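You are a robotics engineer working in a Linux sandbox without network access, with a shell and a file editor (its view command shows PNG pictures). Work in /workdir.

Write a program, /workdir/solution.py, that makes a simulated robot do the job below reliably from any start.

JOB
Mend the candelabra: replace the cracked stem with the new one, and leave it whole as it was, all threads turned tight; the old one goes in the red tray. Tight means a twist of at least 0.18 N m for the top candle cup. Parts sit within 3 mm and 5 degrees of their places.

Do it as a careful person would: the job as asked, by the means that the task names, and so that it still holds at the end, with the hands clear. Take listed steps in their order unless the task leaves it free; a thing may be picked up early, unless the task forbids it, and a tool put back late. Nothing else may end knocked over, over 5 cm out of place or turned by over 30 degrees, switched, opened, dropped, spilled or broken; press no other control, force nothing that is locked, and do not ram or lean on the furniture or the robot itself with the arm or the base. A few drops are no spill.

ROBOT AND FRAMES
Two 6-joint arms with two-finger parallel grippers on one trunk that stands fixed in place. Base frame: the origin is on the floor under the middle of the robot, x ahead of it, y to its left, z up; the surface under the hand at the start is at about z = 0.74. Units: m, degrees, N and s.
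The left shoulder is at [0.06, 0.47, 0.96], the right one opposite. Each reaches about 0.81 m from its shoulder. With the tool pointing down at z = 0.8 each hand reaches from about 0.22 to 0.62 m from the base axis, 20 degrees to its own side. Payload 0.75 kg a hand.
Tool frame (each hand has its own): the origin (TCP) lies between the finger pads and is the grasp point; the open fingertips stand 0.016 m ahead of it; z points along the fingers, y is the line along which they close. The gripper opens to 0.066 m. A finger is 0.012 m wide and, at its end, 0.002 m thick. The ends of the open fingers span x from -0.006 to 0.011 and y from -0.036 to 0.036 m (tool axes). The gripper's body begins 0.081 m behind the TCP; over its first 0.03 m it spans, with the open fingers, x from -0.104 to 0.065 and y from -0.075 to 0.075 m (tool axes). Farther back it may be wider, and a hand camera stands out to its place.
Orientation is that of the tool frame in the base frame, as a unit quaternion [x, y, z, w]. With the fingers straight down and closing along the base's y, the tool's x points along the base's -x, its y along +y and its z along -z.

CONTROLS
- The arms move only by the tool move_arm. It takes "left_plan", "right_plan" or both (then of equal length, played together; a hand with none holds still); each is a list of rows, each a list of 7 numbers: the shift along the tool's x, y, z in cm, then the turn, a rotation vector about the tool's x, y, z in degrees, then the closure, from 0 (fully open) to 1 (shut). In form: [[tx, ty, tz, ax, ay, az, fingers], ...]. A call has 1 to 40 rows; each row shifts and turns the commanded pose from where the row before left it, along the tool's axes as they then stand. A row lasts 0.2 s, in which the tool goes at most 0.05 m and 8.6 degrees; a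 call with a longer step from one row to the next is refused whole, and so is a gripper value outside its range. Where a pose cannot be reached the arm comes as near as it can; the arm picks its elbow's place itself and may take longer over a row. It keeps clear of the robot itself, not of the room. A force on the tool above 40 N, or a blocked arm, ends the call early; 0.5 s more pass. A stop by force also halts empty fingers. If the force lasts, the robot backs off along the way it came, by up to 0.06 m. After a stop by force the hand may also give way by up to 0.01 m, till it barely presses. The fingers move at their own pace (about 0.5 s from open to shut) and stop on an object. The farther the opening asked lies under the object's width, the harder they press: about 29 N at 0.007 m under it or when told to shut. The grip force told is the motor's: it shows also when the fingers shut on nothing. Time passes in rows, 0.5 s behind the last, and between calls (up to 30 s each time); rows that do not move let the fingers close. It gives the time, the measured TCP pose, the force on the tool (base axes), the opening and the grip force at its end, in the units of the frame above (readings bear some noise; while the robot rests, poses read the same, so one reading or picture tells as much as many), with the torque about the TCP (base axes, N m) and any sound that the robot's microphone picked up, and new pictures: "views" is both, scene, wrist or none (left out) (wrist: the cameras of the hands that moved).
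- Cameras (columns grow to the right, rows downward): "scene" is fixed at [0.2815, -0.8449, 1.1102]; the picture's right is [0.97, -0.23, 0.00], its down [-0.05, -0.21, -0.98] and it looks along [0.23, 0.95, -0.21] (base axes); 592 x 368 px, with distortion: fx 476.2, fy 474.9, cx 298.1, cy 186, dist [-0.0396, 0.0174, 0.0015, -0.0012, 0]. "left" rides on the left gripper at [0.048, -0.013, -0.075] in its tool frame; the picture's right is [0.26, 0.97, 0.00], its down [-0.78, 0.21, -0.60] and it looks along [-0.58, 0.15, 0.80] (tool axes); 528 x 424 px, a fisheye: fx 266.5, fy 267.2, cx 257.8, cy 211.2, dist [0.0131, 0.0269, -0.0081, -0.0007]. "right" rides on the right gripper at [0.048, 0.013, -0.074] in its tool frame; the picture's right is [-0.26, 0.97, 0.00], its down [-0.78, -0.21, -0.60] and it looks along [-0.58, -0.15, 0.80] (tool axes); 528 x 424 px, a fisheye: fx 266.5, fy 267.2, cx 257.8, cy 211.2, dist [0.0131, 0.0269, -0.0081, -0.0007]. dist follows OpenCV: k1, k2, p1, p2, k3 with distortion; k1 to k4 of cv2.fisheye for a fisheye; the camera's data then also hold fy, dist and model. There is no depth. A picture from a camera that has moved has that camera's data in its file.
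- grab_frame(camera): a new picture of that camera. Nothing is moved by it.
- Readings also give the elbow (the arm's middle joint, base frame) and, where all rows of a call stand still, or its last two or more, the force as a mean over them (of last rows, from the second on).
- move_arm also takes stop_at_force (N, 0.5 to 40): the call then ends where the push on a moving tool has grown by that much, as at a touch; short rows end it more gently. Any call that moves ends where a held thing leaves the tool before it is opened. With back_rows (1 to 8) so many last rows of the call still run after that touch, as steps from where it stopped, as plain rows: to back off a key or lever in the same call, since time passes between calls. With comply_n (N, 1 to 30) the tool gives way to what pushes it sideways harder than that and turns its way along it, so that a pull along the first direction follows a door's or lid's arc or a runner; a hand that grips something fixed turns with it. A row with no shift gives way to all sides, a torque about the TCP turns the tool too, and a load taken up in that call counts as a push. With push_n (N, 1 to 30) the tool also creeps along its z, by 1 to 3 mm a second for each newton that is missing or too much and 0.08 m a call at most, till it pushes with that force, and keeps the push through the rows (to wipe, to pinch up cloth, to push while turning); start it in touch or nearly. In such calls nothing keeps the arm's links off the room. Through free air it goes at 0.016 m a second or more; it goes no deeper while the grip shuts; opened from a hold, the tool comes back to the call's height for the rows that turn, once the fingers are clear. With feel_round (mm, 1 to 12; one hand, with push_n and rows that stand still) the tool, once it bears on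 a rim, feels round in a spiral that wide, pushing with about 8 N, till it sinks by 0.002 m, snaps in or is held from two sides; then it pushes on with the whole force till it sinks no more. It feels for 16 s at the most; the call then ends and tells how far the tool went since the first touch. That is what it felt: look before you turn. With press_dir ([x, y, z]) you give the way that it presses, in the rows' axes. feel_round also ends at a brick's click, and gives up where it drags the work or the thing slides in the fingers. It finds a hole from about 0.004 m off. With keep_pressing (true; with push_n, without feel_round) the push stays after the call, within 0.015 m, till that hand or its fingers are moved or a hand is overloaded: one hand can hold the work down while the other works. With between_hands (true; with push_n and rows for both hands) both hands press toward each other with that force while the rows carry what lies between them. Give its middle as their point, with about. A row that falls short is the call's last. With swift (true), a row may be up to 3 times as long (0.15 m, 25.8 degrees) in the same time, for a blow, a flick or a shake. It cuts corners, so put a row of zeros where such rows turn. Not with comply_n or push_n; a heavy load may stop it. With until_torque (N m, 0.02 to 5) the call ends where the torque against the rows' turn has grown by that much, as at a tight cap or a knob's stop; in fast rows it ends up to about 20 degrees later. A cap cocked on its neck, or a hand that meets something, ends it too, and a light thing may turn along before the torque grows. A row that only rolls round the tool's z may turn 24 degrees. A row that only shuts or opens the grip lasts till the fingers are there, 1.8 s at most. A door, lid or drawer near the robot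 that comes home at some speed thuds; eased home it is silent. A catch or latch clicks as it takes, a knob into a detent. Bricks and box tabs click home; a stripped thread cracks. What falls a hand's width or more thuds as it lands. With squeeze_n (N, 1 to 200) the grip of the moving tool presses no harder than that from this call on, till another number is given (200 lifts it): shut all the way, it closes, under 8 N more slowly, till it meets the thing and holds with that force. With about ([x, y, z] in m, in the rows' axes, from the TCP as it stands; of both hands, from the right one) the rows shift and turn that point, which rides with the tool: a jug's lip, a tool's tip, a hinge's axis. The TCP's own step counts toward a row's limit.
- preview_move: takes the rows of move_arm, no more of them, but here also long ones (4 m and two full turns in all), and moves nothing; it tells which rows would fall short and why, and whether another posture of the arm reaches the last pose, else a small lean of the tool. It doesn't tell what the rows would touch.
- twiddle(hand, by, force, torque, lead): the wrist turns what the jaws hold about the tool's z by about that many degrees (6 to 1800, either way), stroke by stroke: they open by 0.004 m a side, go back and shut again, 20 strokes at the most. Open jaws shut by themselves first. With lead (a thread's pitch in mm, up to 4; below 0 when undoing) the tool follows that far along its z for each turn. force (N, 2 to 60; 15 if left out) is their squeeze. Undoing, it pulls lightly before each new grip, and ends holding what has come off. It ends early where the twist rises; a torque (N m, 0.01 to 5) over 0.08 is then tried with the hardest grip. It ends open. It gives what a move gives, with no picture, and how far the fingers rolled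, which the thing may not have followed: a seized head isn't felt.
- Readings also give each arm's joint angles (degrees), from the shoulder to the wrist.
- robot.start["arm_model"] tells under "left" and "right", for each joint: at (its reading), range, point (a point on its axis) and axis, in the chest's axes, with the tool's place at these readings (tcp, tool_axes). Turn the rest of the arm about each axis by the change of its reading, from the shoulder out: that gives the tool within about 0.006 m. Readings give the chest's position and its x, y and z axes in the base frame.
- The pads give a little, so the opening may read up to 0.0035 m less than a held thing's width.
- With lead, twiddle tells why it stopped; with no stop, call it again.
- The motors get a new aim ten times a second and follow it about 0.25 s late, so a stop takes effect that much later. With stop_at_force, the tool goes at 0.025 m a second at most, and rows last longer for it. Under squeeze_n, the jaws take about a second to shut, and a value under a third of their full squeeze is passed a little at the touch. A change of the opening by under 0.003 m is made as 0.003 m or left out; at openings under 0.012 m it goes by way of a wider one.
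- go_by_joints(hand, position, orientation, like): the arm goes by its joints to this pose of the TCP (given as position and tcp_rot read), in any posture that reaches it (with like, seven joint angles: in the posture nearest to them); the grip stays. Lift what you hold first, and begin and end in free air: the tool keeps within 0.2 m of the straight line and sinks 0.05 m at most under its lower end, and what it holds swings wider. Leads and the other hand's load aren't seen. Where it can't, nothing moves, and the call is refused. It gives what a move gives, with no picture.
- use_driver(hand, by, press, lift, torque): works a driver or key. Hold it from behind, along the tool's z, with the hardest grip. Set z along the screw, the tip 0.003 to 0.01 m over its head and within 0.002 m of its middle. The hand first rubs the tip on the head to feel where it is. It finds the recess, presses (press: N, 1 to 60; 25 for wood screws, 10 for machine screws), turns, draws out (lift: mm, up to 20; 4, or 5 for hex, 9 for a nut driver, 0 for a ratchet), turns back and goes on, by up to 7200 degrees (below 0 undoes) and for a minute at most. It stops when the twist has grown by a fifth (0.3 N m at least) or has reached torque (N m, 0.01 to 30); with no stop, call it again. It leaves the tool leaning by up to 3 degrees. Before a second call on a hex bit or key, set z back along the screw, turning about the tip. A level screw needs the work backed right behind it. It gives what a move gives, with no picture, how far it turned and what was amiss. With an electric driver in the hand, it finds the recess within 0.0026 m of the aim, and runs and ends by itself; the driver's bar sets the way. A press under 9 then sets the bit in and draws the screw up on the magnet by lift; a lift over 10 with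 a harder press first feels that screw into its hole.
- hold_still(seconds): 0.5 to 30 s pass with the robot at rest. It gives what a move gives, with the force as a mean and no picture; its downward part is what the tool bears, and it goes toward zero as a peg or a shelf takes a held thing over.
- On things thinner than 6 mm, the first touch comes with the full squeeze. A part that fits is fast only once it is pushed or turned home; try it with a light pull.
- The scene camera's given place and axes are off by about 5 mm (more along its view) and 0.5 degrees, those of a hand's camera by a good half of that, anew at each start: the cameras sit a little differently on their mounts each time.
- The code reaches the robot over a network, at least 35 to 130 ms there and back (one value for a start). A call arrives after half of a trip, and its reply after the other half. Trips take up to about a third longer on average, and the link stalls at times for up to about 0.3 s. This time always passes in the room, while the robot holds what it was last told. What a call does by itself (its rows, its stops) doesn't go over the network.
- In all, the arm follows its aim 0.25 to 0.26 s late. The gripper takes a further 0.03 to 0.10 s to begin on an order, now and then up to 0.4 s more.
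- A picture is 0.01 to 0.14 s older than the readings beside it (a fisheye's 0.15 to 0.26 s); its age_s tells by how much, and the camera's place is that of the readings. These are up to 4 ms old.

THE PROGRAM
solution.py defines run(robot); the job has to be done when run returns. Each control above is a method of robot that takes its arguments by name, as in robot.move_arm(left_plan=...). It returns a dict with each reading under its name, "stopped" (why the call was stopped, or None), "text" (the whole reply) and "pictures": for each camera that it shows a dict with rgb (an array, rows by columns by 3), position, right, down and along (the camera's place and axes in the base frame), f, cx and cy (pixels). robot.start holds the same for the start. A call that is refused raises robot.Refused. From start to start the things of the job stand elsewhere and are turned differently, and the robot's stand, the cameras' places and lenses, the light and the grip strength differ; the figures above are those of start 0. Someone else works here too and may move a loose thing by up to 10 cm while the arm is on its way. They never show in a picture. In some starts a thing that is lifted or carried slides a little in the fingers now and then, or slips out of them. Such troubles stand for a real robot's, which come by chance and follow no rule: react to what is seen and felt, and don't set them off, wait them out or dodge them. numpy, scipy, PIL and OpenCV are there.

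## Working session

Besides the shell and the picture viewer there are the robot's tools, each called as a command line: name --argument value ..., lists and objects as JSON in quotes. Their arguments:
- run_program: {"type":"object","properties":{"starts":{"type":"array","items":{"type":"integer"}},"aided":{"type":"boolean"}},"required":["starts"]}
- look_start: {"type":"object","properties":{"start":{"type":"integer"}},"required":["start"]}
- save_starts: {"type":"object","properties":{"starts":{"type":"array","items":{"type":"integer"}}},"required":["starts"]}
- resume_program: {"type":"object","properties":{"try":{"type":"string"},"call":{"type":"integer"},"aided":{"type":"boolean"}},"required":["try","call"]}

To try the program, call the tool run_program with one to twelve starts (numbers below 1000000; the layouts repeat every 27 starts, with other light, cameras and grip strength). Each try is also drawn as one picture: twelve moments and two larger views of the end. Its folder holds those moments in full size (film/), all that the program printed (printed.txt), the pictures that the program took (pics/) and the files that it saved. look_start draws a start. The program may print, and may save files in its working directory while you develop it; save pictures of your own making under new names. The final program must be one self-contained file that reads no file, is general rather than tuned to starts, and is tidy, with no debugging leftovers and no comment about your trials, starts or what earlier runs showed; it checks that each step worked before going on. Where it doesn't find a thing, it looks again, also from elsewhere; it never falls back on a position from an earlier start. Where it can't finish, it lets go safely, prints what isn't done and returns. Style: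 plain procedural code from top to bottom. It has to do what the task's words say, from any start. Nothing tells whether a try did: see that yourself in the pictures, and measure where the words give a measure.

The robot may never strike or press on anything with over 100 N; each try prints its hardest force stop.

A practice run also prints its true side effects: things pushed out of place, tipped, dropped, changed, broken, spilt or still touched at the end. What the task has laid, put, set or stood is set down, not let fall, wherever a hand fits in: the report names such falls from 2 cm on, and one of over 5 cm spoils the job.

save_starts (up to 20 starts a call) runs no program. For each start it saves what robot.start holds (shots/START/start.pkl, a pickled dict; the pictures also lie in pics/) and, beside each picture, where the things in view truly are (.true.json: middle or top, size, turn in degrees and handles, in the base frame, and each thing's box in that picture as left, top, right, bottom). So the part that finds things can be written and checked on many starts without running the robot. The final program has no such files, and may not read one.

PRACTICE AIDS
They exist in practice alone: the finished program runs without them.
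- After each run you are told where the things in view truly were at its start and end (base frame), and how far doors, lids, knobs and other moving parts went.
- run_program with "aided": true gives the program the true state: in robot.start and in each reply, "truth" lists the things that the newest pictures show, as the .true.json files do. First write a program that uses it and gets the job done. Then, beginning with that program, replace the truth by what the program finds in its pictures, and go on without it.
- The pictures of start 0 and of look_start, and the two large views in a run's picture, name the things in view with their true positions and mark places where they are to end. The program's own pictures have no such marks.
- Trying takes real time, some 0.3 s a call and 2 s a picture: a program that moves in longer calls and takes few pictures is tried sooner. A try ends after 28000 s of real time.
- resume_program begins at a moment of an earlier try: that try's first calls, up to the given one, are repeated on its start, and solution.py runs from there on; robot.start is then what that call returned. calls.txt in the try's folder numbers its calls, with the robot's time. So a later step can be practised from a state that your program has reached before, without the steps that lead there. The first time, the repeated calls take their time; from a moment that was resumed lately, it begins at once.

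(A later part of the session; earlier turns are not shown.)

```bash
cd /workdir && wc -l src/*.py && cat src/a_arm.py
```

```text
  328 src/a_arm.py
  390 src/b_vision.py
  472 src/c_survey.py
  347 src/d_handle.py
  155 src/e_job.py
 1692 total
import re
from itertools import product
from types import SimpleNamespace as Record

import cv2
import numpy as np
from scipy.ndimage import distance_transform_edt
from scipy.optimize import least_squares
from scipy.spatial import ConvexHull
from scipy.spatial.transform import Rotation


class GiveUp(Exception):
    """The job cannot be finished."""


class Setback(Exception):
    """A step went wrong and may be tried again."""


class FellShort(Setback):
    """An arm could not take a pose on its way."""


# ---------------------------------------------------------------- geometry

UP = np.array([0.0, 0.0, 1.0])
FLAT = np.array([1.0, 1.0, 0.0])
UPRIGHT = np.eye(3)
MM = 0.001
DEG = np.pi / 180


def norm(v):
    return np.linalg.norm(v, axis=-1)


def unit(v):
    return v / (norm(v)[..., None] + 1e-12)


def rot_x(a):
    return np.array([[1, 0, 0], [0, np.cos(a), -np.sin(a)], [0, np.sin(a), np.cos(a)]])


def rot_y(a):
    return np.array([[np.cos(a), 0, np.sin(a)], [0, 1, 0], [-np.sin(a), 0, np.cos(a)]])


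def rot_z(a):
    return np.array([[np.cos(a), -np.sin(a), 0], [np.sin(a), np.cos(a), 0], [0, 0, 1]])


def turned(vector):
    return Rotation.from_rotvec(vector).as_matrix()


def turn_of(rot):
    return Rotation.from_matrix(rot).as_rotvec()


def heading(angle):
    return np.array([np.cos(angle), np.sin(angle), 0.0])


def bearing(v):
    return np.arctan2(v[1], v[0])


def wrapped(angle, period=2 * np.pi):
    return (angle + period / 2) % period - period / 2


def at_height(pos, z):
    return np.array([pos[0], pos[1], z])


# ---------------------------------------------------------------- kinematics

UPPER_ARM = np.array([0.0596, 0.0, 0.30])
FOREARM = 0.30
HAND = 0.1997
WRIST_NEAREST, WRIST_FARTHEST = 0.13, 0.584
JOINTS = [0, 1, 3, 4, 5, 6]
JOINT_SIGNS = {"left": np.array([-1, 1, 1, -1, 1, -1]), "right": np.ones(6)}


def chain(arm, q):
    """TCP pose at joint angles q, and a point on and the direction of each joint axis."""
    upper = rot_z(q[0]) @ rot_y(q[1])
    elbow = arm.shoulder + upper @ UPPER_ARM
    fore = upper @ rot_y(q[2] - np.pi / 2) @ rot_x(q[3])
    wrist = elbow + FOREARM * fore[:, 0]
    hand = fore @ rot_y(q[4]) @ rot_x(q[5])
    points = np.array([arm.shoulder, arm.shoulder, elbow, wrist, wrist, wrist])
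    axes = np.array([UP, upper[:, 1], upper[:, 1], fore[:, 0], fore[:, 1], hand[:, 0]])
    return wrist + HAND * hand[:, 0], hand @ rot_y(np.pi / 2), points, axes


def joints_near(arm, pos, rot, seed, damping=0.008, rounds=3):
    """Joint angles near the seed for a TCP pose, by damped least squares."""
    q = seed.copy()
    weight = np.array([1, 1, 1, 0.12, 0.12, 0.12])
    for _ in range(rounds):
        tcp, axes_now, points, axes = chain(arm, q)
        slope = np.hstack([np.cross(axes, tcp - points), axes]) * weight
        miss = np.r_[pos - tcp, turn_of(rot @ axes_now.T)] * weight
        q += np.linalg.solve(slope @ slope.T + damping ** 2 * np.eye(6), slope @ miss + damping ** 2 * (seed - q))
    return q


def joints_for(arm, pos, rot):
    """Elbow-up joint angles for a TCP pose."""
    wrist = pos - HAND * rot[:, 2] - arm.shoulder
    span, upper, bend = norm(wrist), norm(UPPER_ARM), np.arctan2(UPPER_ARM[0], UPPER_ARM[2])
    at_shoulder = np.arccos(np.clip((upper ** 2 + span ** 2 - FOREARM ** 2) / (2 * upper * span), -1, 1))
    at_elbow = np.arccos(np.clip((upper ** 2 + FOREARM ** 2 - span ** 2) / (2 * upper * FOREARM), -1, 1))
    shoulder = np.pi / 2 - bend - np.arcsin(wrist[2] / span) - at_shoulder
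    elbow = np.pi + bend - at_elbow
    rest = (rot_z(bearing(wrist)) @ rot_y(shoulder + elbow - np.pi / 2)).T @ rot @ rot_y(-np.pi / 2)
    usual = 0.4 * arm.posture[3]
    twist = usual + wrapped(np.arctan2(rest[1, 0], -rest[2, 0]) - usual, np.pi)
    rest = rot_x(twist).T @ rest
    return np.array([bearing(wrist), shoulder, elbow, twist,
                     np.arctan2(-rest[2, 0], rest[0, 0]), np.arctan2(-rest[1, 2], rest[1, 1])])


def facing(arm, pos, pitch, roll=0.0):
    """Tool axes that point away from the shoulder and pitch below level."""
    return rot_z(bearing(pos - arm.shoulder)) @ rot_y(np.pi / 2 + pitch) @ rot_z(roll)


def in_reach(arm, pos, rot):
    """Whether the arm can take a TCP pose with its joints well within their ranges."""
    q, wrist = joints_for(arm, pos, rot), pos - HAND * rot[:, 2] - arm.shoulder
    wrist_fits = abs(q[3]) < min(70 * DEG, 15 * DEG + 3 * abs(q[4])) and q[4] < 115 * DEG and abs(q[5]) < 165 * DEG
    return wrist_fits and wrist @ unit((pos - arm.shoulder) * FLAT) >= WRIST_NEAREST and norm(wrist) <= WRIST_FARTHEST


def pose_for(arm, place, rot, point=np.zeros(3)):
    """The TCP pose that puts a point of the tool frame at a place, leaning the tool if the reach demands it."""
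    outward = unit((place - arm.shoulder) * FLAT)
    for lean in np.arange(0, 45, 0.2) * DEG * np.sign((place - arm.shoulder) @ outward - 0.45):
        leant = turned(lean * np.cross(outward, UP)) @ rot
        wrist = place - leant @ (point + HAND * UP) - arm.shoulder
        if wrist @ outward >= WRIST_NEAREST and norm(wrist) <= WRIST_FARTHEST:
            return place - leant @ point, leant
    raise GiveUp("a place is out of the %s arm's reach" % arm.name)


# ---------------------------------------------------------------- moving

OPENING = 0.066
TRAVEL_HEIGHT = 1.0
SAG = 1.55 * DEG  # of a joint, for each metre of lever
STIFFNESS = np.array([43, 265, 227, 78, 37, 10.4])  # of the joints, in N m for each radian


def read_pose(reply, name):
    return np.array(reply[name + "_position"]), Rotation.from_quat(reply[name + "_tcp_rot"]).as_matrix()


def new_arm(robot, name):
    """What is known of one arm; the joint offsets and the camera's mount are calibrated later."""
    start, picture = robot.start, robot.start["pictures"][name]
    pos, rot = read_pose(start, name)
    camera = Rotation.from_matrix(np.column_stack([picture[k] for k in ("right", "down", "along")])).as_matrix()
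    arm = Record(robot=robot, name=name, offset=np.zeros(6), closure=0.0, held=None,
                 shoulder=np.add(start["arm_model"][name]["point"][1], start["chest position"]),
                 eye=rot.T @ (picture["position"] - pos), eye_rot=rot.T @ camera)
    take_readings(arm, start)
    reset_aim(arm, stopped=False)
    return arm


def take_readings(arm, reply):
    """Update the joint readings and the corrected TCP pose of an arm."""
    coarse = np.array(reply[arm.name + "_joint angles"])[JOINTS] * JOINT_SIGNS[arm.name] * DEG
    arm.q = joints_near(arm, *read_pose(reply, arm.name), coarse, damping=0.15, rounds=1)
    arm.pos, arm.rot = chain(arm, arm.q + arm.offset)[:2]
    arm.gap = reply[arm.name + "_finger_gap"]
    arm.force = np.array(reply.get(arm.name + "_mean force", reply[arm.name + "_force"]))
    arm.torque = np.array(reply[arm.name + "_torque"])


def reset_aim(arm, stopped):
    """Work out the joints' aims from their readings: the same after a stop, else higher by the arm's sag."""
    arm.posture, arm.trim = arm.q + arm.offset, np.zeros((2, 6))
    arm.aim = arm.q if stopped else arm.q + friction_lead(arm, arm.posture, np.zeros(6))


def row_between(arm, before, aim):
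    """The row that takes the commanded pose from one set of joint aims to the next."""
    (pos, rot), (new_pos, new_rot) = chain(arm, before)[:2], chain(arm, aim)[:2]
    return np.r_[100 * rot.T @ (new_pos - pos), turn_of(rot.T @ new_rot) / DEG, arm.closure].round(5)


def rows_between(arm, before, aim):
    """The same way in rows that are short enough for move_arm."""
    row, only_rolls = row_between(arm, before, aim), np.array_equal(before[:5], aim[:5])
    if norm(row[:3]) > 4.9 or norm(row[3:6]) > (23.5 if only_rolls else 8.5):
        return rows_between(arm, before, (before + aim) / 2) + rows_between(arm, (before + aim) / 2, aim)
    return [row.tolist()]


def send(arm, aims, **options):
    """Play joint aims with move_arm, and make sure that the arm got through with what it holds.

    Returns whether a torque limit among the options ended the move.
    """
    rows = [row for before, aim in zip([arm.aim, *aims], aims) for row in rows_between(arm, before, aim)]
    for first in range(0, len(rows), 40):
        reply = arm.robot.move_arm(**{arm.name + "_plan": rows[first:first + 40]}, **options)
        arm.aim = aims[-1]
        take_readings(arm, reply)
        stop, short = reply["stopped"] or "", "out of reach" in reply["text"]
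        if stop or short:
            reset_aim(arm, stop)
            break
    if arm.held and (arm.gap < 0.6 * arm.held.width or ("left the tool" in stop and not arm.held.mounted)):
        lost, arm.held = arm.held, None
        raise Setback("the %s slipped out" % lost.name)
    if arm.held and arm.gap < arm.held.gap - 3 * MM:
        arm.held.gap = arm.gap
        raise Setback("the %s slid in the fingers" % arm.held.name)
    if short:
        raise FellShort("the %s arm fell short" % arm.name)
    if stop and "torque" not in stop and "left the tool" not in stop:
        raise Setback("the %s arm was %s" % (arm.name, stop))
    return "torque" in stop


def allowed(arm, pos, rot):
    """Ask the robot whether it can take a TCP pose without meeting itself."""
    overhead = joints_for(arm, *pose_for(arm, at_height(pos, TRAVEL_HEIGHT), rot))
    aims = [arm.aim, *np.linspace(arm.posture, overhead, 8)[1:] - arm.offset, joints_for(arm, pos, rot) - arm.offset]
    rows = [row_between(arm, before, aim).tolist() for before, aim in zip(aims, aims[1:])]
    return not re.search(r"\b%d \(" % len(rows), arm.robot.preview_move(**{arm.name + "_plan": rows})["text"])


def friction_lead(arm, q, way):
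    """How far each joint's aim must be ahead to move it the given way (+1, -1, or 0 to rest)."""
    tcp, _, points, axes = chain(arm, q)
    elbow, wrist, tip = (np.array([points[2], points[3], tcp]) - arm.shoulder) @ heading(q[0])
    lever = 0.75 * wrist + 0.25 * tip
    band = np.array([0.14, 1.7 * lever + 0.5 * elbow, 0.24 + 0.9 * (lever - elbow), 0.08, 0.05 + 1.7 * abs(tip - wrist), 0.1]) * DEG
    sag = np.cross(axes, tcp - points) @ UP * SAG
    return sag + way * band + (1 + way) / 2 * arm.trim[0] + (1 - way) / 2 * arm.trim[1]


def follow(arm, path, learn=True):
    """Follow true joint angles from path[0] on, leading each joint by its friction, then let the joints rest."""
    aims, way = [], np.zeros(6)
    moves = np.ptp(path, axis=0) > 0.04 * DEG
    for before, q in zip(path, path[1:]):
        way = np.sign(q - before) * moves
        aims.append(q - arm.offset + friction_lead(arm, q, way))
    aims += [aims[-1], path[-1] - arm.offset + friction_lead(arm, path[-1], 0 * way)]
    if min(path[0][4], path[-1][4]) < 10 * DEG and max(path[0][4], path[-1][4]) > -10 * DEG and len(path) > 3:
        aims += aims[-1:] * 4  # the hand sways for a while after the wrist has passed through straight
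    arm.posture = path[-1]
    send(arm, aims)
    if learn:
        miss = np.clip(path[-1] - posture_now(arm), -0.6 * DEG, 0.6 * DEG)
        arm.trim = np.clip(arm.trim + miss * moves * (0.35 + 0.25 * np.array([way, -way])), -1.5 * DEG, 1.5 * DEG)


def posture_now(arm):
    return joints_near(arm, arm.pos, arm.rot, arm.posture)


def glide(arm, pos, rot, step=0.035, learn=True, tries=3):
    """Move the TCP to a pose, at most step far in each row."""
    first = posture_now(arm)
    start, start_rot = arm.pos, chain(arm, arm.posture)[1]
    sweep = wrapped(bearing(pos - arm.shoulder) - bearing(start - arm.shoulder))
    turn = norm(turn_of(rot @ start_rot.T))
    last = joints_for(arm, pos, rot)
    if turn < 5 * DEG and max(abs(first[4]), abs(last[4])) < 45 * DEG and abs(first[3]) < 25 * DEG:
        last = joints_near(arm, pos, rot, np.r_[last[:3], first[3], last[4], first[5]])
    count = int(max(norm(pos - start) / step, turn / (6 * DEG), abs(last - first).max() / (7 * DEG))) + 1
    path = [first]
    for part in np.arange(1, count + 1) / count:
        seed = first + part * (last - first)
        between = (1 - part) * (start - arm.shoulder) + part * rot_z(-sweep) @ (pos - arm.shoulder)
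        axes = rot_z(part * sweep) @ start_rot
        axes = turned(part * turn_of(rot @ (rot_z(sweep) @ start_rot).T)) @ axes if turn < 5 * DEG else chain(arm, seed)[1]
        path.append(joints_near(arm, arm.shoulder + rot_z(part * sweep) @ between, axes, seed))
    try:
        follow(arm, path, learn)
    except FellShort:
        if tries > 1:
            glide(arm, pos, rot, step, learn, tries - 1)
        elif norm(pos - arm.pos) > 25 * MM:
            raise


def nudge(arm, shift, learn=True):
    """Shift the TCP a little with the three big joints; the wrist helps only where the arm is almost stretched."""
    first = posture_now(arm)
    share = np.array([1, 1, 1, 0, 0.5 * (first[2] < 55 * DEG), 0])
    tcp, _, points, axes = chain(arm, first)
    slope = np.cross(axes, tcp - points) * share[:, None]
    change = share * np.linalg.solve(slope @ slope.T + 1e-4 * np.eye(6), slope @ shift)
    first = np.where(share, first, arm.posture)
    follow(arm, [first, first + change], learn)


def settle(arm, pos, within, height_within=2 * MM, tries=5):
    """Nudge the TCP until it reads close enough to pos."""
    for _ in range(tries):
        miss = pos - arm.pos
        if norm(miss * FLAT) < within and abs(miss[2]) < height_within:
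            return
        nudge(arm, miss)


def give(arm, force):
    """How far the joints' aims must be shifted for the hand to pull straight up with a force."""
    tcp, _, points, axes = chain(arm, arm.posture)
    return force * (np.cross(axes, tcp - points) @ UP) / STIFFNESS


def set_gap(arm, gap, squeeze=200):
    arm.closure = float(np.clip(1 - gap / OPENING, 0, 1))
    send(arm, [arm.aim], squeeze_n=squeeze)
```

```bash
cd /workdir && cat src/b_vision.py
```

```text
# ---------------------------------------------------------------- shapes (in mm, as unions of convex pieces)

def solid(points, colour):
    points = np.array(points, float) * MM
    return Record(points=points, planes=np.unique(ConvexHull(points).equations.round(5), axis=0), colour=colour,
                  thickness=np.ptp(points, axis=0).min())


def lathed(profile, colour, sides=36, x=0.0):
    """A solid of revolution from (radius, height) pairs."""
    angles = np.arange(sides) * 2 * np.pi / sides
    return solid([(x + r * np.cos(a), r * np.sin(a), z) for r, z in profile for a in angles], colour)


def tube(a, b, radius):
    """A brass tube between two (x, z) points."""
    ball = [radius * rot_z(i * np.pi / 4) @ rot_y(j * np.pi / 4) @ UP for i in range(8) for j in range(5)]
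    return solid([point + (x, 0, z) for x, z in (a, b) for point in ball], "brass")


def branch(side):
    """One arm of the arm piece with its saucer and candle cup."""
    bends = [(side * x, z) for x, z in [(13, 12.4), (35.5, 12.5), (50.6, 4.5), (68.8, 4.5), (73.7, 10), (76, 19)]]
    profiles = [[(20.7, 21.2), (21, 23.3)], [(14.2, 23.3), (14.2, 44)], [(14.2, 44), (15.5, 47.7)]]
    return [lathed(profile, "brass", 24, 76 * side) for profile in profiles] + [tube(a, b, 4) for a, b in zip(bends, bends[1:])]


def placed(shape, pos, rot=UPRIGHT):
    """A shape moved to a pose."""
    result = []
    for piece in shape:
        normals = piece.planes[:, :3] @ rot.T
        result.append(Record(points=piece.points @ rot.T + pos, colour=piece.colour, thickness=piece.thickness,
                             planes=np.column_stack([normals, piece.planes[:, 3] - normals @ pos])))
    return result


def depth_of(shape, rot):
    """How far a turned shape reaches below its origin."""
    return -min((piece.points @ rot[2]).min() for piece in shape)


TABLE = 0.74
ROD_HEIGHT = 185 * MM
FOOT = [lathed([(57.6, 0), (58, 1.4), (58, 3.5), (57.6, 6), (44, 12), (22, 19)], "brass", 48),
        lathed([(14.4, 22), (16.3, 25), (16.1, 28)], "brass")]
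ROD = [lathed([(3.7, 28), (3.7, 171)], "steel", 24), lathed([(4, 171), (4, 183), (2.6, 185)], "steel", 24)]
STEM = [lathed([(11.6, 0), (22.1, 12), (24.8, 18), (26.1, 25), (26.1, 40), (24.5, 47), (21.9, 52), (11.3, 65)], "blue")]
COLLAR = [lathed([(15.6, 0), (17.7, 1.5), (17.7, 12.5), (15.8, 14)], "brass")]
ARMS = [lathed([(12.9, 0), (14.9, 2), (14.9, 22), (12.9, 24)], "brass")] + branch(1) + branch(-1)
BALL = [lathed([(10.2, 0), (16.2, 4.5), (19.2, 10), (19.9, 16), (19, 22), (15.6, 27.5), (9.8, 32)], "white")]
PAN = [lathed([(25.8, 0), (27.8, 1.2), (27.8, 10.8), (25.8, 12)], "brass", 12)]
CUP = [lathed([(10.6, 0), (12.1, 1.2), (12.1, 12)], "brass"),
       lathed([(12.1, 12), (14.1, 14), (14.1, 33)], "brass"),
       lathed([(14.1, 33), (15.3, 36)], "brass")]
TRAY = [solid([(x + r * np.cos(a), y + r * np.sin(a), z) for x in (-48, 48) for y in (-48, 48)
               for r, z in ((10, 0), (12, 24)) for a in np.arange(16) * np.pi / 8], "red")]
FINGER_END = np.array([(-1.2, 0, 16), (5.8, 0.1, 16.4), (-1, 2, 16), (8.9, 0.3, 16.7),
                       (-26.1, 6.8, -54), (17.1, 3.2, -32), (18.7, 21.3, -32), (-12, 22, -54)])
FINGER_ROOT = np.array([(17, 3, -32), (19, 22, -32), (30, 4, -46), (30, 36, -46), (30, 4, -62), (30, 36, -62),
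                        (-26, 7, -54), (-26, 30, -62)])
FINGERS = {side: [solid(points * (1, side, 1), "dark") for points in (FINGER_END, FINGER_ROOT)] for side in (1, -1)}


# ---------------------------------------------------------------- pictures

def look(arm):
    """A picture of the arm's camera with what is needed to measure in it."""
    picture = arm.robot.grab_frame(camera=arm.name)["pictures"][arm.name]
    return as_view(arm, picture)


def as_view(arm, picture):
    rgb = picture["rgb"].astype(np.float32)
    rgb *= 150 / max(np.percentile(rgb[::4, ::4, 1], 75), 10)
    smooth = cv2.GaussianBlur(rgb, (0, 0), 0.6)
    opponent = smooth @ np.array([[1, 1, 1], [1.5, -1.5, 0], [1.2, 1.2, -2.4]], np.float32).T / 3
    view = Record(arm=arm, q=arm.q.copy(), gap=arm.gap, picture=picture, smooth=smooth, opponent=opponent, maps={})
    place_camera(view)
    return view


def place_camera(view):
    """Work out where the camera and the fingers were, by the arm's present calibration."""
    arm = view.arm
    view.tcp, view.tool = chain(arm, view.q + arm.offset)[:2]
    view.pos, view.rot = view.tcp + view.tool @ arm.eye, view.tool @ arm.eye_rot
    view.fingers = fingers_at(view.tcp, view.tool, view.gap)


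def fingers_at(pos, rot, gap):
    return [piece for side in (1, -1) for piece in placed(FINGERS[side], pos + side * gap / 2 * rot[:, 1], rot)]


def fisheye_gain(picture, angle):
    k, square = picture["dist"], angle * angle
    return 1 + square * (k[0] + square * (k[1] + square * (k[2] + square * k[3])))


def project(view, points):
    """Pixels of points in the base frame."""
    picture, local = view.picture, (points - view.pos) @ view.rot
    off_axis = np.hypot(local[..., 0], local[..., 1]) + 1e-12
    angle = np.minimum(np.arctan2(off_axis, local[..., 2]), 1.6)
    scale = angle * fisheye_gain(picture, angle) / off_axis
    return local[..., :2] * scale[..., None] * (picture["f"], picture["fy"]) + (picture["cx"], picture["cy"])


def camera_rays(picture, pixels):
    """Unit rays of pixels in the camera's own axes."""
    flat = (pixels - (picture["cx"], picture["cy"])) / (picture["f"], picture["fy"])
    angle = bent = norm(flat) + 1e-12
    for _ in range(8):
        angle = bent / fisheye_gain(picture, angle)
    return np.concatenate([flat * (np.sin(angle) / bent)[..., None], np.cos(angle)[..., None]], axis=-1)


def in_picture(view, pixels):
    rows, columns = view.smooth.shape[:2]
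    centred = norm(pixels - (view.picture["cx"], view.picture["cy"])) < 1.08 * view.picture["f"]
    return centred & (pixels > 4).all(-1) & (pixels < (columns - 5, rows - 5)).all(-1)


def sample(image, pixels):
    """Image values at a 2-D array of pixels."""
    return cv2.remap(image, pixels.astype(np.float32), None, cv2.INTER_LINEAR, borderMode=cv2.BORDER_REPLICATE)


def tints(view):
    """Log ratios red to green and green to blue of each pixel."""
    logs = np.log(cv2.GaussianBlur(view.smooth, (0, 0), 0.8) + 6)
    return logs[..., :2] - logs[..., 1:]


def colour_map(view, colour):
    """How well each pixel fits a colour, from 0 to 1, judged against the table's tint."""
    if colour not in view.maps:
        def above(value, edge, width):
            return np.clip(0.5 + (value - edge) / width, 0, 1)
        red, yellow = np.moveaxis(tints(view) - view.arm.table_tint, -1, 0)
        light = view.smooth.max(axis=2)
        if colour == "brass":
            fit = above(yellow, 0.3, 0.3) * above(-red, -0.55, 0.2)
        elif colour == "blue":
            fit = above(-yellow, 0.55, 0.25)
        elif colour == "red":
            fit = above(red, 0.45, 0.2) * above(-yellow, -0.1, 0.2)
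        elif colour == "wood":
            fit = above(-abs(red), -0.1, 0.06) * above(-abs(yellow - 0.03), -0.15, 0.08) * above(light, 70, 20)
        elif colour == "dark":
            fit = above(-light, -70, 30)
        else:
            fit = above(-red - yellow, 0.12, 0.12) * above(yellow, -0.55, 0.2) * above(light, 45, 30)
        view.maps[colour] = fit.astype(np.float32)
    return view.maps[colour]


def edge_map(view):
    """Edge direction of each pixel as a doubled-angle vector, near length 1 on a clear edge."""
    if "edges" not in view.maps:
        gx, gy = (cv2.Sobel(view.opponent, cv2.CV_32F, *order, scale=1 / 8) for order in ((1, 0), (0, 1)))
        xx, yy, xy = (cv2.GaussianBlur((a * b).sum(axis=2), (0, 0), 0.9) for a, b in ((gx, gx), (gy, gy), (gx, gy)))
        view.maps["edges"] = np.dstack([xx - yy, 2 * xy]) / (xx + yy + 12)[..., None]
    return view.maps["edges"]


# ---------------------------------------------------------------- fitting shapes to pictures

def meeting(eye, points, piece, margin):
    """Where the rays through some points enter a convex piece, in multiples of the points' distance; infinite if they miss it."""
    middle, result = piece.points.mean(axis=0), np.full(len(points), np.inf)
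    near = norm(np.cross(unit(points - eye), middle - eye)) < norm(piece.points - middle).max() + margin
    rate = (points[near] - eye) @ piece.planes[:, :3].T + 1e-15
    crossing = -(piece.planes[:, :3] @ eye + piece.planes[:, 3] - margin) / rate
    enters, leaves = np.where(rate < 0, crossing, 0).max(axis=1), np.where(rate > 0, crossing, np.inf).min(axis=1)
    result[near] = np.where(enters < leaves, enters, np.inf)
    return result


def outline(view, shape, blockers=(), spacing=2.5):
    """Visible silhouette of a placed shape among other pieces.

    Gives points, their pixels, outward normals, the colours a step inward, and whether the same colour lies behind.
    """
    points, tangents, owner = [], [], []
    for index, piece in enumerate(shape):
        rays = piece.points - view.pos
        ahead = unit(rays.mean(axis=0))
        right = unit(np.cross(view.rot[:, 1], ahead))
        flat = rays @ np.column_stack([right, np.cross(ahead, right)]) / np.maximum(rays @ ahead, MM)[:, None]
        loop = cv2.convexHull((1000 * flat).astype(np.float32), returnPoints=False).ravel()
        loop = np.r_[loop, loop[0]]
        length = np.r_[0, np.cumsum(norm(np.diff(unit(rays[loop]), axis=0)))] * view.picture["f"]
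        part, side = np.modf(np.interp(np.arange(spacing / 2, length[-1], spacing), length, np.arange(len(loop))))
        a, b = piece.points[loop[side.astype(int)]], piece.points[loop[side.astype(int) + 1]]
        points.append(a + (b - a) * part[:, None])
        tangents.append(unit(b - a))
        owner.append(np.full(len(a), index))
    points, tangents, owner = map(np.concatenate, (points, tangents, owner))
    pixels = project(view, points)
    normals = unit(project(view, points + 1e-5 * tangents) - pixels)[:, ::-1] * (1, -1)
    widths = np.array([piece.thickness for piece in shape])[owner] * view.picture["f"] / norm(points - view.pos)
    seen = in_picture(view, pixels) & (norm(points - view.pos) > 52 * MM)
    colours, backed = np.array([piece.colour for piece in shape])[owner], np.zeros(len(points), bool)
    for index, piece in enumerate([*shape, *blockers, *view.fingers]):
        depth = np.where(owner == index, np.inf, meeting(view.pos, points, piece, 0.4 * MM if index < len(shape) else MM))
        seen &= depth >= 1
        backed |= (depth < np.inf) & (colours == piece.colour)
    inward = -normals * np.maximum(2.5, 0.12 * widths)[:, None]
    return Record(points=points[seen], pixels=pixels[seen], normals=normals[seen], colours=colours[seen],
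                  inward=inward[seen], backed=backed[seen])


def match_scores(view, line, shifts):
    """How well an outline fits the picture's edges and colours at each of some shifts."""
    if len(line.points) < 12:
        return np.zeros(len(shifts))
    pixels = project(view, line.points + shifts[:, None])
    nx, ny = line.normals.T
    edge = (sample(edge_map(view), pixels) * np.column_stack([nx * nx - ny * ny, 2 * nx * ny])).sum(axis=2)
    inside = np.zeros_like(edge)
    for colour in set(line.colours):
        own = line.colours == colour
        inside[:, own] = sample(colour_map(view, colour), pixels[:, own] + line.inward[own])
    bare = (line.colours == "brass") & ~line.backed
    inside *= 1 - bare * sample(colour_map(view, "brass"), pixels + 3 * line.normals)
    return ((np.maximum(edge, -0.2) * (0.3 + 0.5 * inside) + 0.2 * inside) * in_picture(view, pixels)).mean(axis=1)


def score_at(view, shape, pos, rot, blockers=()):
    return match_scores(view, outline(view, placed(shape, pos, rot), blockers), np.zeros((1, 3)))[0]


def edge_offsets(view, line, reach):
    """For each outline point, the distance in pixels along its normal to the best edge, and that edge's weight."""
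    steps = np.arange(-reach - 1, reach + 1.01, 0.5)
    across = line.pixels[:, None] + line.normals[:, None] * steps[:, None]
    along = (line.normals[:, ::-1] * (1, -1))[:, None]
    profile = sum(sample(view.opponent, across + k * along) for k in (-1.2, 0, 1.2)) / 3
    slope = norm(profile[:, 2:] - profile[:, :-2])
    before, here, after = slope[:, :-2], slope[:, 1:-1], slope[:, 2:]
    peak = (here >= before) & (here > after)
    best = np.arange(len(peak)), (peak * np.sqrt(here) / (1 + (steps[2:-2] / reach) ** 2)).argmax(axis=1)
    between = (after - before)[best] / np.maximum((2 * here - before - after)[best], 1e-6)
    return steps[2:-2][best[1]] + 0.25 * np.clip(between, -1, 1), peak[best] * np.clip((here[best] - 1.5) / 4, 0, 1)


def refine(view, shape, pos, rot, slack, blockers, reaches=(4, 3, 2, 2, 2)):
    """Pull a shape's pose onto the edges in a view; slack holds its expected error in shift and turn."""
    moved, support = np.zeros(6), 0.0
    prior = 1 / np.square(slack)
    for reach in reaches:
        line = outline(view, placed(shape, pos, rot), blockers)
        if len(line.points) < 12:
            return Record(pos=pos, rot=rot, score=0.0, support=0.0, count=0)
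        offset, weight = edge_offsets(view, line, reach)
        slope = ((project(view, line.points + 1e-5 * np.eye(3)[:, None]) - line.pixels) * line.normals).sum(2).T / 1e-5
        slope = np.hstack([slope, np.cross(line.points - pos, slope)])
        support = np.mean(weight * (abs(offset) < 1))
        weight = weight / (1 + (offset / (0.4 * reach)) ** 2) ** 2
        change = np.linalg.solve(np.diag(prior) + slope.T @ (slope * weight[:, None]), slope.T @ (offset * weight) - prior * moved)
        moved += change
        pos, rot = pos + change[:3], turned(change[3:]) @ rot
    score = (score_at(view, shape, pos, rot, blockers) + support) / 2
    return Record(pos=pos, rot=rot, score=score, support=support, count=len(line.points))


def best_shift(view, shape, pos, rot, span, rise, blockers):
    """The shift of a shape, within span sideways and rise in height, at which it fits the view best."""
    line = outline(view, placed(shape, pos, rot), blockers, spacing=4)
    if len(line.points) < 12:
        return 0.0, pos
    middle = line.points.mean(axis=0)
    distance, ahead = norm(middle - view.pos), unit(middle - view.pos)
    across = unit(np.cross(ahead, UP))
    pitch = 1.8 * distance / view.picture["f"]
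    deep = 0.7 * pitch * distance / norm(np.cross(line.points - middle, ahead)).max()
    extent = np.hypot(span, rise)
    ticks = [size * np.arange(-int(extent / size), int(extent / size) + 1) for size in (pitch, pitch, min(deep, 2 * rise))]
    shifts = np.stack(np.meshgrid(*ticks), axis=-1).reshape(-1, 3) @ np.array([across, np.cross(across, ahead), ahead])
    shifts = shifts[(norm(shifts * FLAT) <= span) & (abs(shifts[:, 2]) <= rise)]
    scores = np.concatenate([match_scores(view, line, shifts[k:k + 2000]) for k in range(0, len(shifts), 2000)])
    return scores.max(), pos + shifts[scores.argmax()]


def best_fit(fits):
    return max(fits, key=lambda fit: fit.score)


def locate(view, shape, expected, rots=(UPRIGHT,), span=8 * MM, rise=3 * MM, lean=0.3 * DEG, blockers=()):
    """Find a shape near where it is expected; rots lists the orientations to try."""
    def best_of(pos, rots, span, rise):
        return max([(*best_shift(view, shape, pos, rot, span, rise, blockers), rot) for rot in rots], key=lambda trial: trial[0])[1:]
    pos, rot = best_of(expected, rots, span, rise)
    if len(rots) > 1:
        pos, rot = best_of(pos, [rot_z(angle * DEG) @ rot for angle in range(-3, 4)], 4 * MM, 3 * MM)
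    slack = [span, span, rise, lean, lean, 5 * DEG]
    fit = refine(view, shape, pos, rot, slack, blockers)
    if fit.support > 0.75:
        return fit
    return best_fit([fit, refine(view, shape, expected, rot, slack, blockers, (7, 5, 4, 3, 2, 2, 2))])


# ---------------------------------------------------------------- calibration

def calibrate_mount(arm, views):
    """Find where the camera sits on the hand from the outline of the fingers."""
    steady = as_view(arm, dict(views[0].picture, rgb=np.max([view.smooth for view in views], axis=0)))
    steady.pos, steady.rot, steady.fingers = arm.eye, arm.eye_rot, []
    fingers = fingers_at(np.zeros(3), UPRIGHT, views[0].gap)
    ends, roots = fingers[::2], placed(fingers[1::2], 4 * MM * UP)
    _, shift = best_shift(steady, ends, np.zeros(3), UPRIGHT, 12 * MM, 10 * MM, roots)
    fit = refine(steady, ends, shift, UPRIGHT, [3 * MM] * 3 + [0.25 * DEG] * 3, placed(roots, shift))
    if fit.support < 0.6:
        raise Setback("the %s camera does not show its fingers" % arm.name)
    arm.eye, arm.eye_rot = fit.rot.T @ (arm.eye - fit.pos), fit.rot.T @ arm.eye_rot


def features(view):
    """Rays and descriptors of the distinct spots of the room in a view."""
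    dark = cv2.morphologyEx((view.smooth.max(axis=2) < 65).astype(np.uint8), cv2.MORPH_OPEN, np.ones((5, 5)))
    grey = np.clip(view.smooth.mean(axis=2), 0, 255).astype(np.uint8)
    spots, marks = cv2.SIFT_create(900, contrastThreshold=0.015).detectAndCompute(grey, 1 - cv2.dilate(dark, np.ones((13, 13))))
    if len(spots) < 2:
        return np.zeros((2, 3)), np.zeros((2, 128))
    rays = camera_rays(view.picture, np.array([spot.pt for spot in spots]) - 0.25)
    return rays, np.sqrt(marks / marks.sum(axis=1, keepdims=True))


def shared_rays(one, other):
    """Rays of the spots that two views both show."""
    distance = 2 - 2 * one[1] @ other[1].T
    order = np.argsort(distance, axis=1)
    index, first, second = np.arange(len(distance)), order[:, 0], order[:, 1]
    clear = (distance[index, first] < 0.6 * distance[index, second]) & (distance.argmin(axis=0)[first] == index)
    a, b = one[0][clear], other[0][first[clear]]
    if len(a) < 15:
        return a[:0], b[:0]
    _, agree = cv2.findEssentialMat(a[:, :2] / a[:, 2:], b[:, :2] / b[:, 2:], np.eye(3), cv2.RANSAC, 0.999, 0.005)
    agree = np.zeros(len(a), bool) if agree is None or agree.sum() < 14 else agree.ravel() > 0
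    return a[agree], b[agree]


def calibrate_joints(arms, views, sightings=()):
    """Find the joint offsets at which rays to the same spots meet and all sightings of one upright thing agree.

    A sighting is (view, shape, fit). Returns the share of rays that meet, and the thing's place.
    """
    for view in views:
        if "spots" not in view.maps:
            view.maps["spots"] = features(view)
    pairs = [(i, j, *shared_rays(views[i].maps["spots"], views[j].maps["spots"])) for i in range(len(views)) for j in range(i)]
    one, other = (np.concatenate([np.full(len(pair[2]), pair[k]) for pair in pairs]) for k in (0, 1))
    rays_one, rays_other = (np.concatenate([pair[k] for pair in pairs]) for k in (2, 3))
    traces = []
    for view, shape, fit in sightings:
        line = outline(view, placed(shape, fit.pos, fit.rot), spacing=4)
        traces.append((view, (line.points - fit.pos) @ fit.rot @ rot_z(-bearing(fit.rot[:, 0])), line))

    def camera(view, x):
        first = 0 if view.arm is arms[0] else 6
        pos, rot = chain(view.arm, view.q + x[first:first + 6] * DEG)[:2]
        return Record(picture=view.picture, pos=pos + rot @ view.arm.eye, rot=rot @ view.arm.eye_rot)

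    def misses(x):
        cameras = [camera(view, x) for view in views]
        eyes, axes = np.array([c.pos for c in cameras]), np.array([c.rot for c in cameras])
        base = unit(eyes[one] - eyes[other])
        a, b = np.einsum("nij,nj->ni", axes[one], rays_one), np.einsum("nij,nj->ni", axes[other], rays_other)
        gap = (np.cross(a, b) * base).sum(axis=1) / np.hypot(norm(np.cross(a, base)), norm(np.cross(b, base)))
        off_line = [((project(camera(view, x), points + x[12:] * MM) - line.pixels) * line.normals).sum(axis=1) / 2
                    for view, points, line in traces]
        return np.concatenate([gap * views[0].picture["f"], *off_line])

    def costs(x, scale):
        miss = misses(x)
        return np.r_[np.sign(miss) * np.sqrt(np.log1p((miss / scale) ** 2)), x[:12] / 3, (x[14] - TABLE / MM) / 0.5]

    place = np.median([fit.pos for _, _, fit in sightings], axis=0) if sightings else TABLE * UP
    x = np.r_[arms[0].offset / DEG, arms[1].offset / DEG, place / MM]
    for scale in (8, 2, 0.7):
        x = least_squares(costs, x, args=(scale,), ftol=1e-4).x
    for arm, offset in zip(arms, x[:12].reshape(2, 6) * DEG):
        arm.posture, arm.offset = arm.posture + offset - arm.offset, offset
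        arm.pos, arm.rot = chain(arm, arm.q + offset)[:2]
    for view in views:
        place_camera(view)
    return np.sum(abs(misses(x)[:len(one)]) < 1) / max(len(one), 200), x[12:] * MM
```

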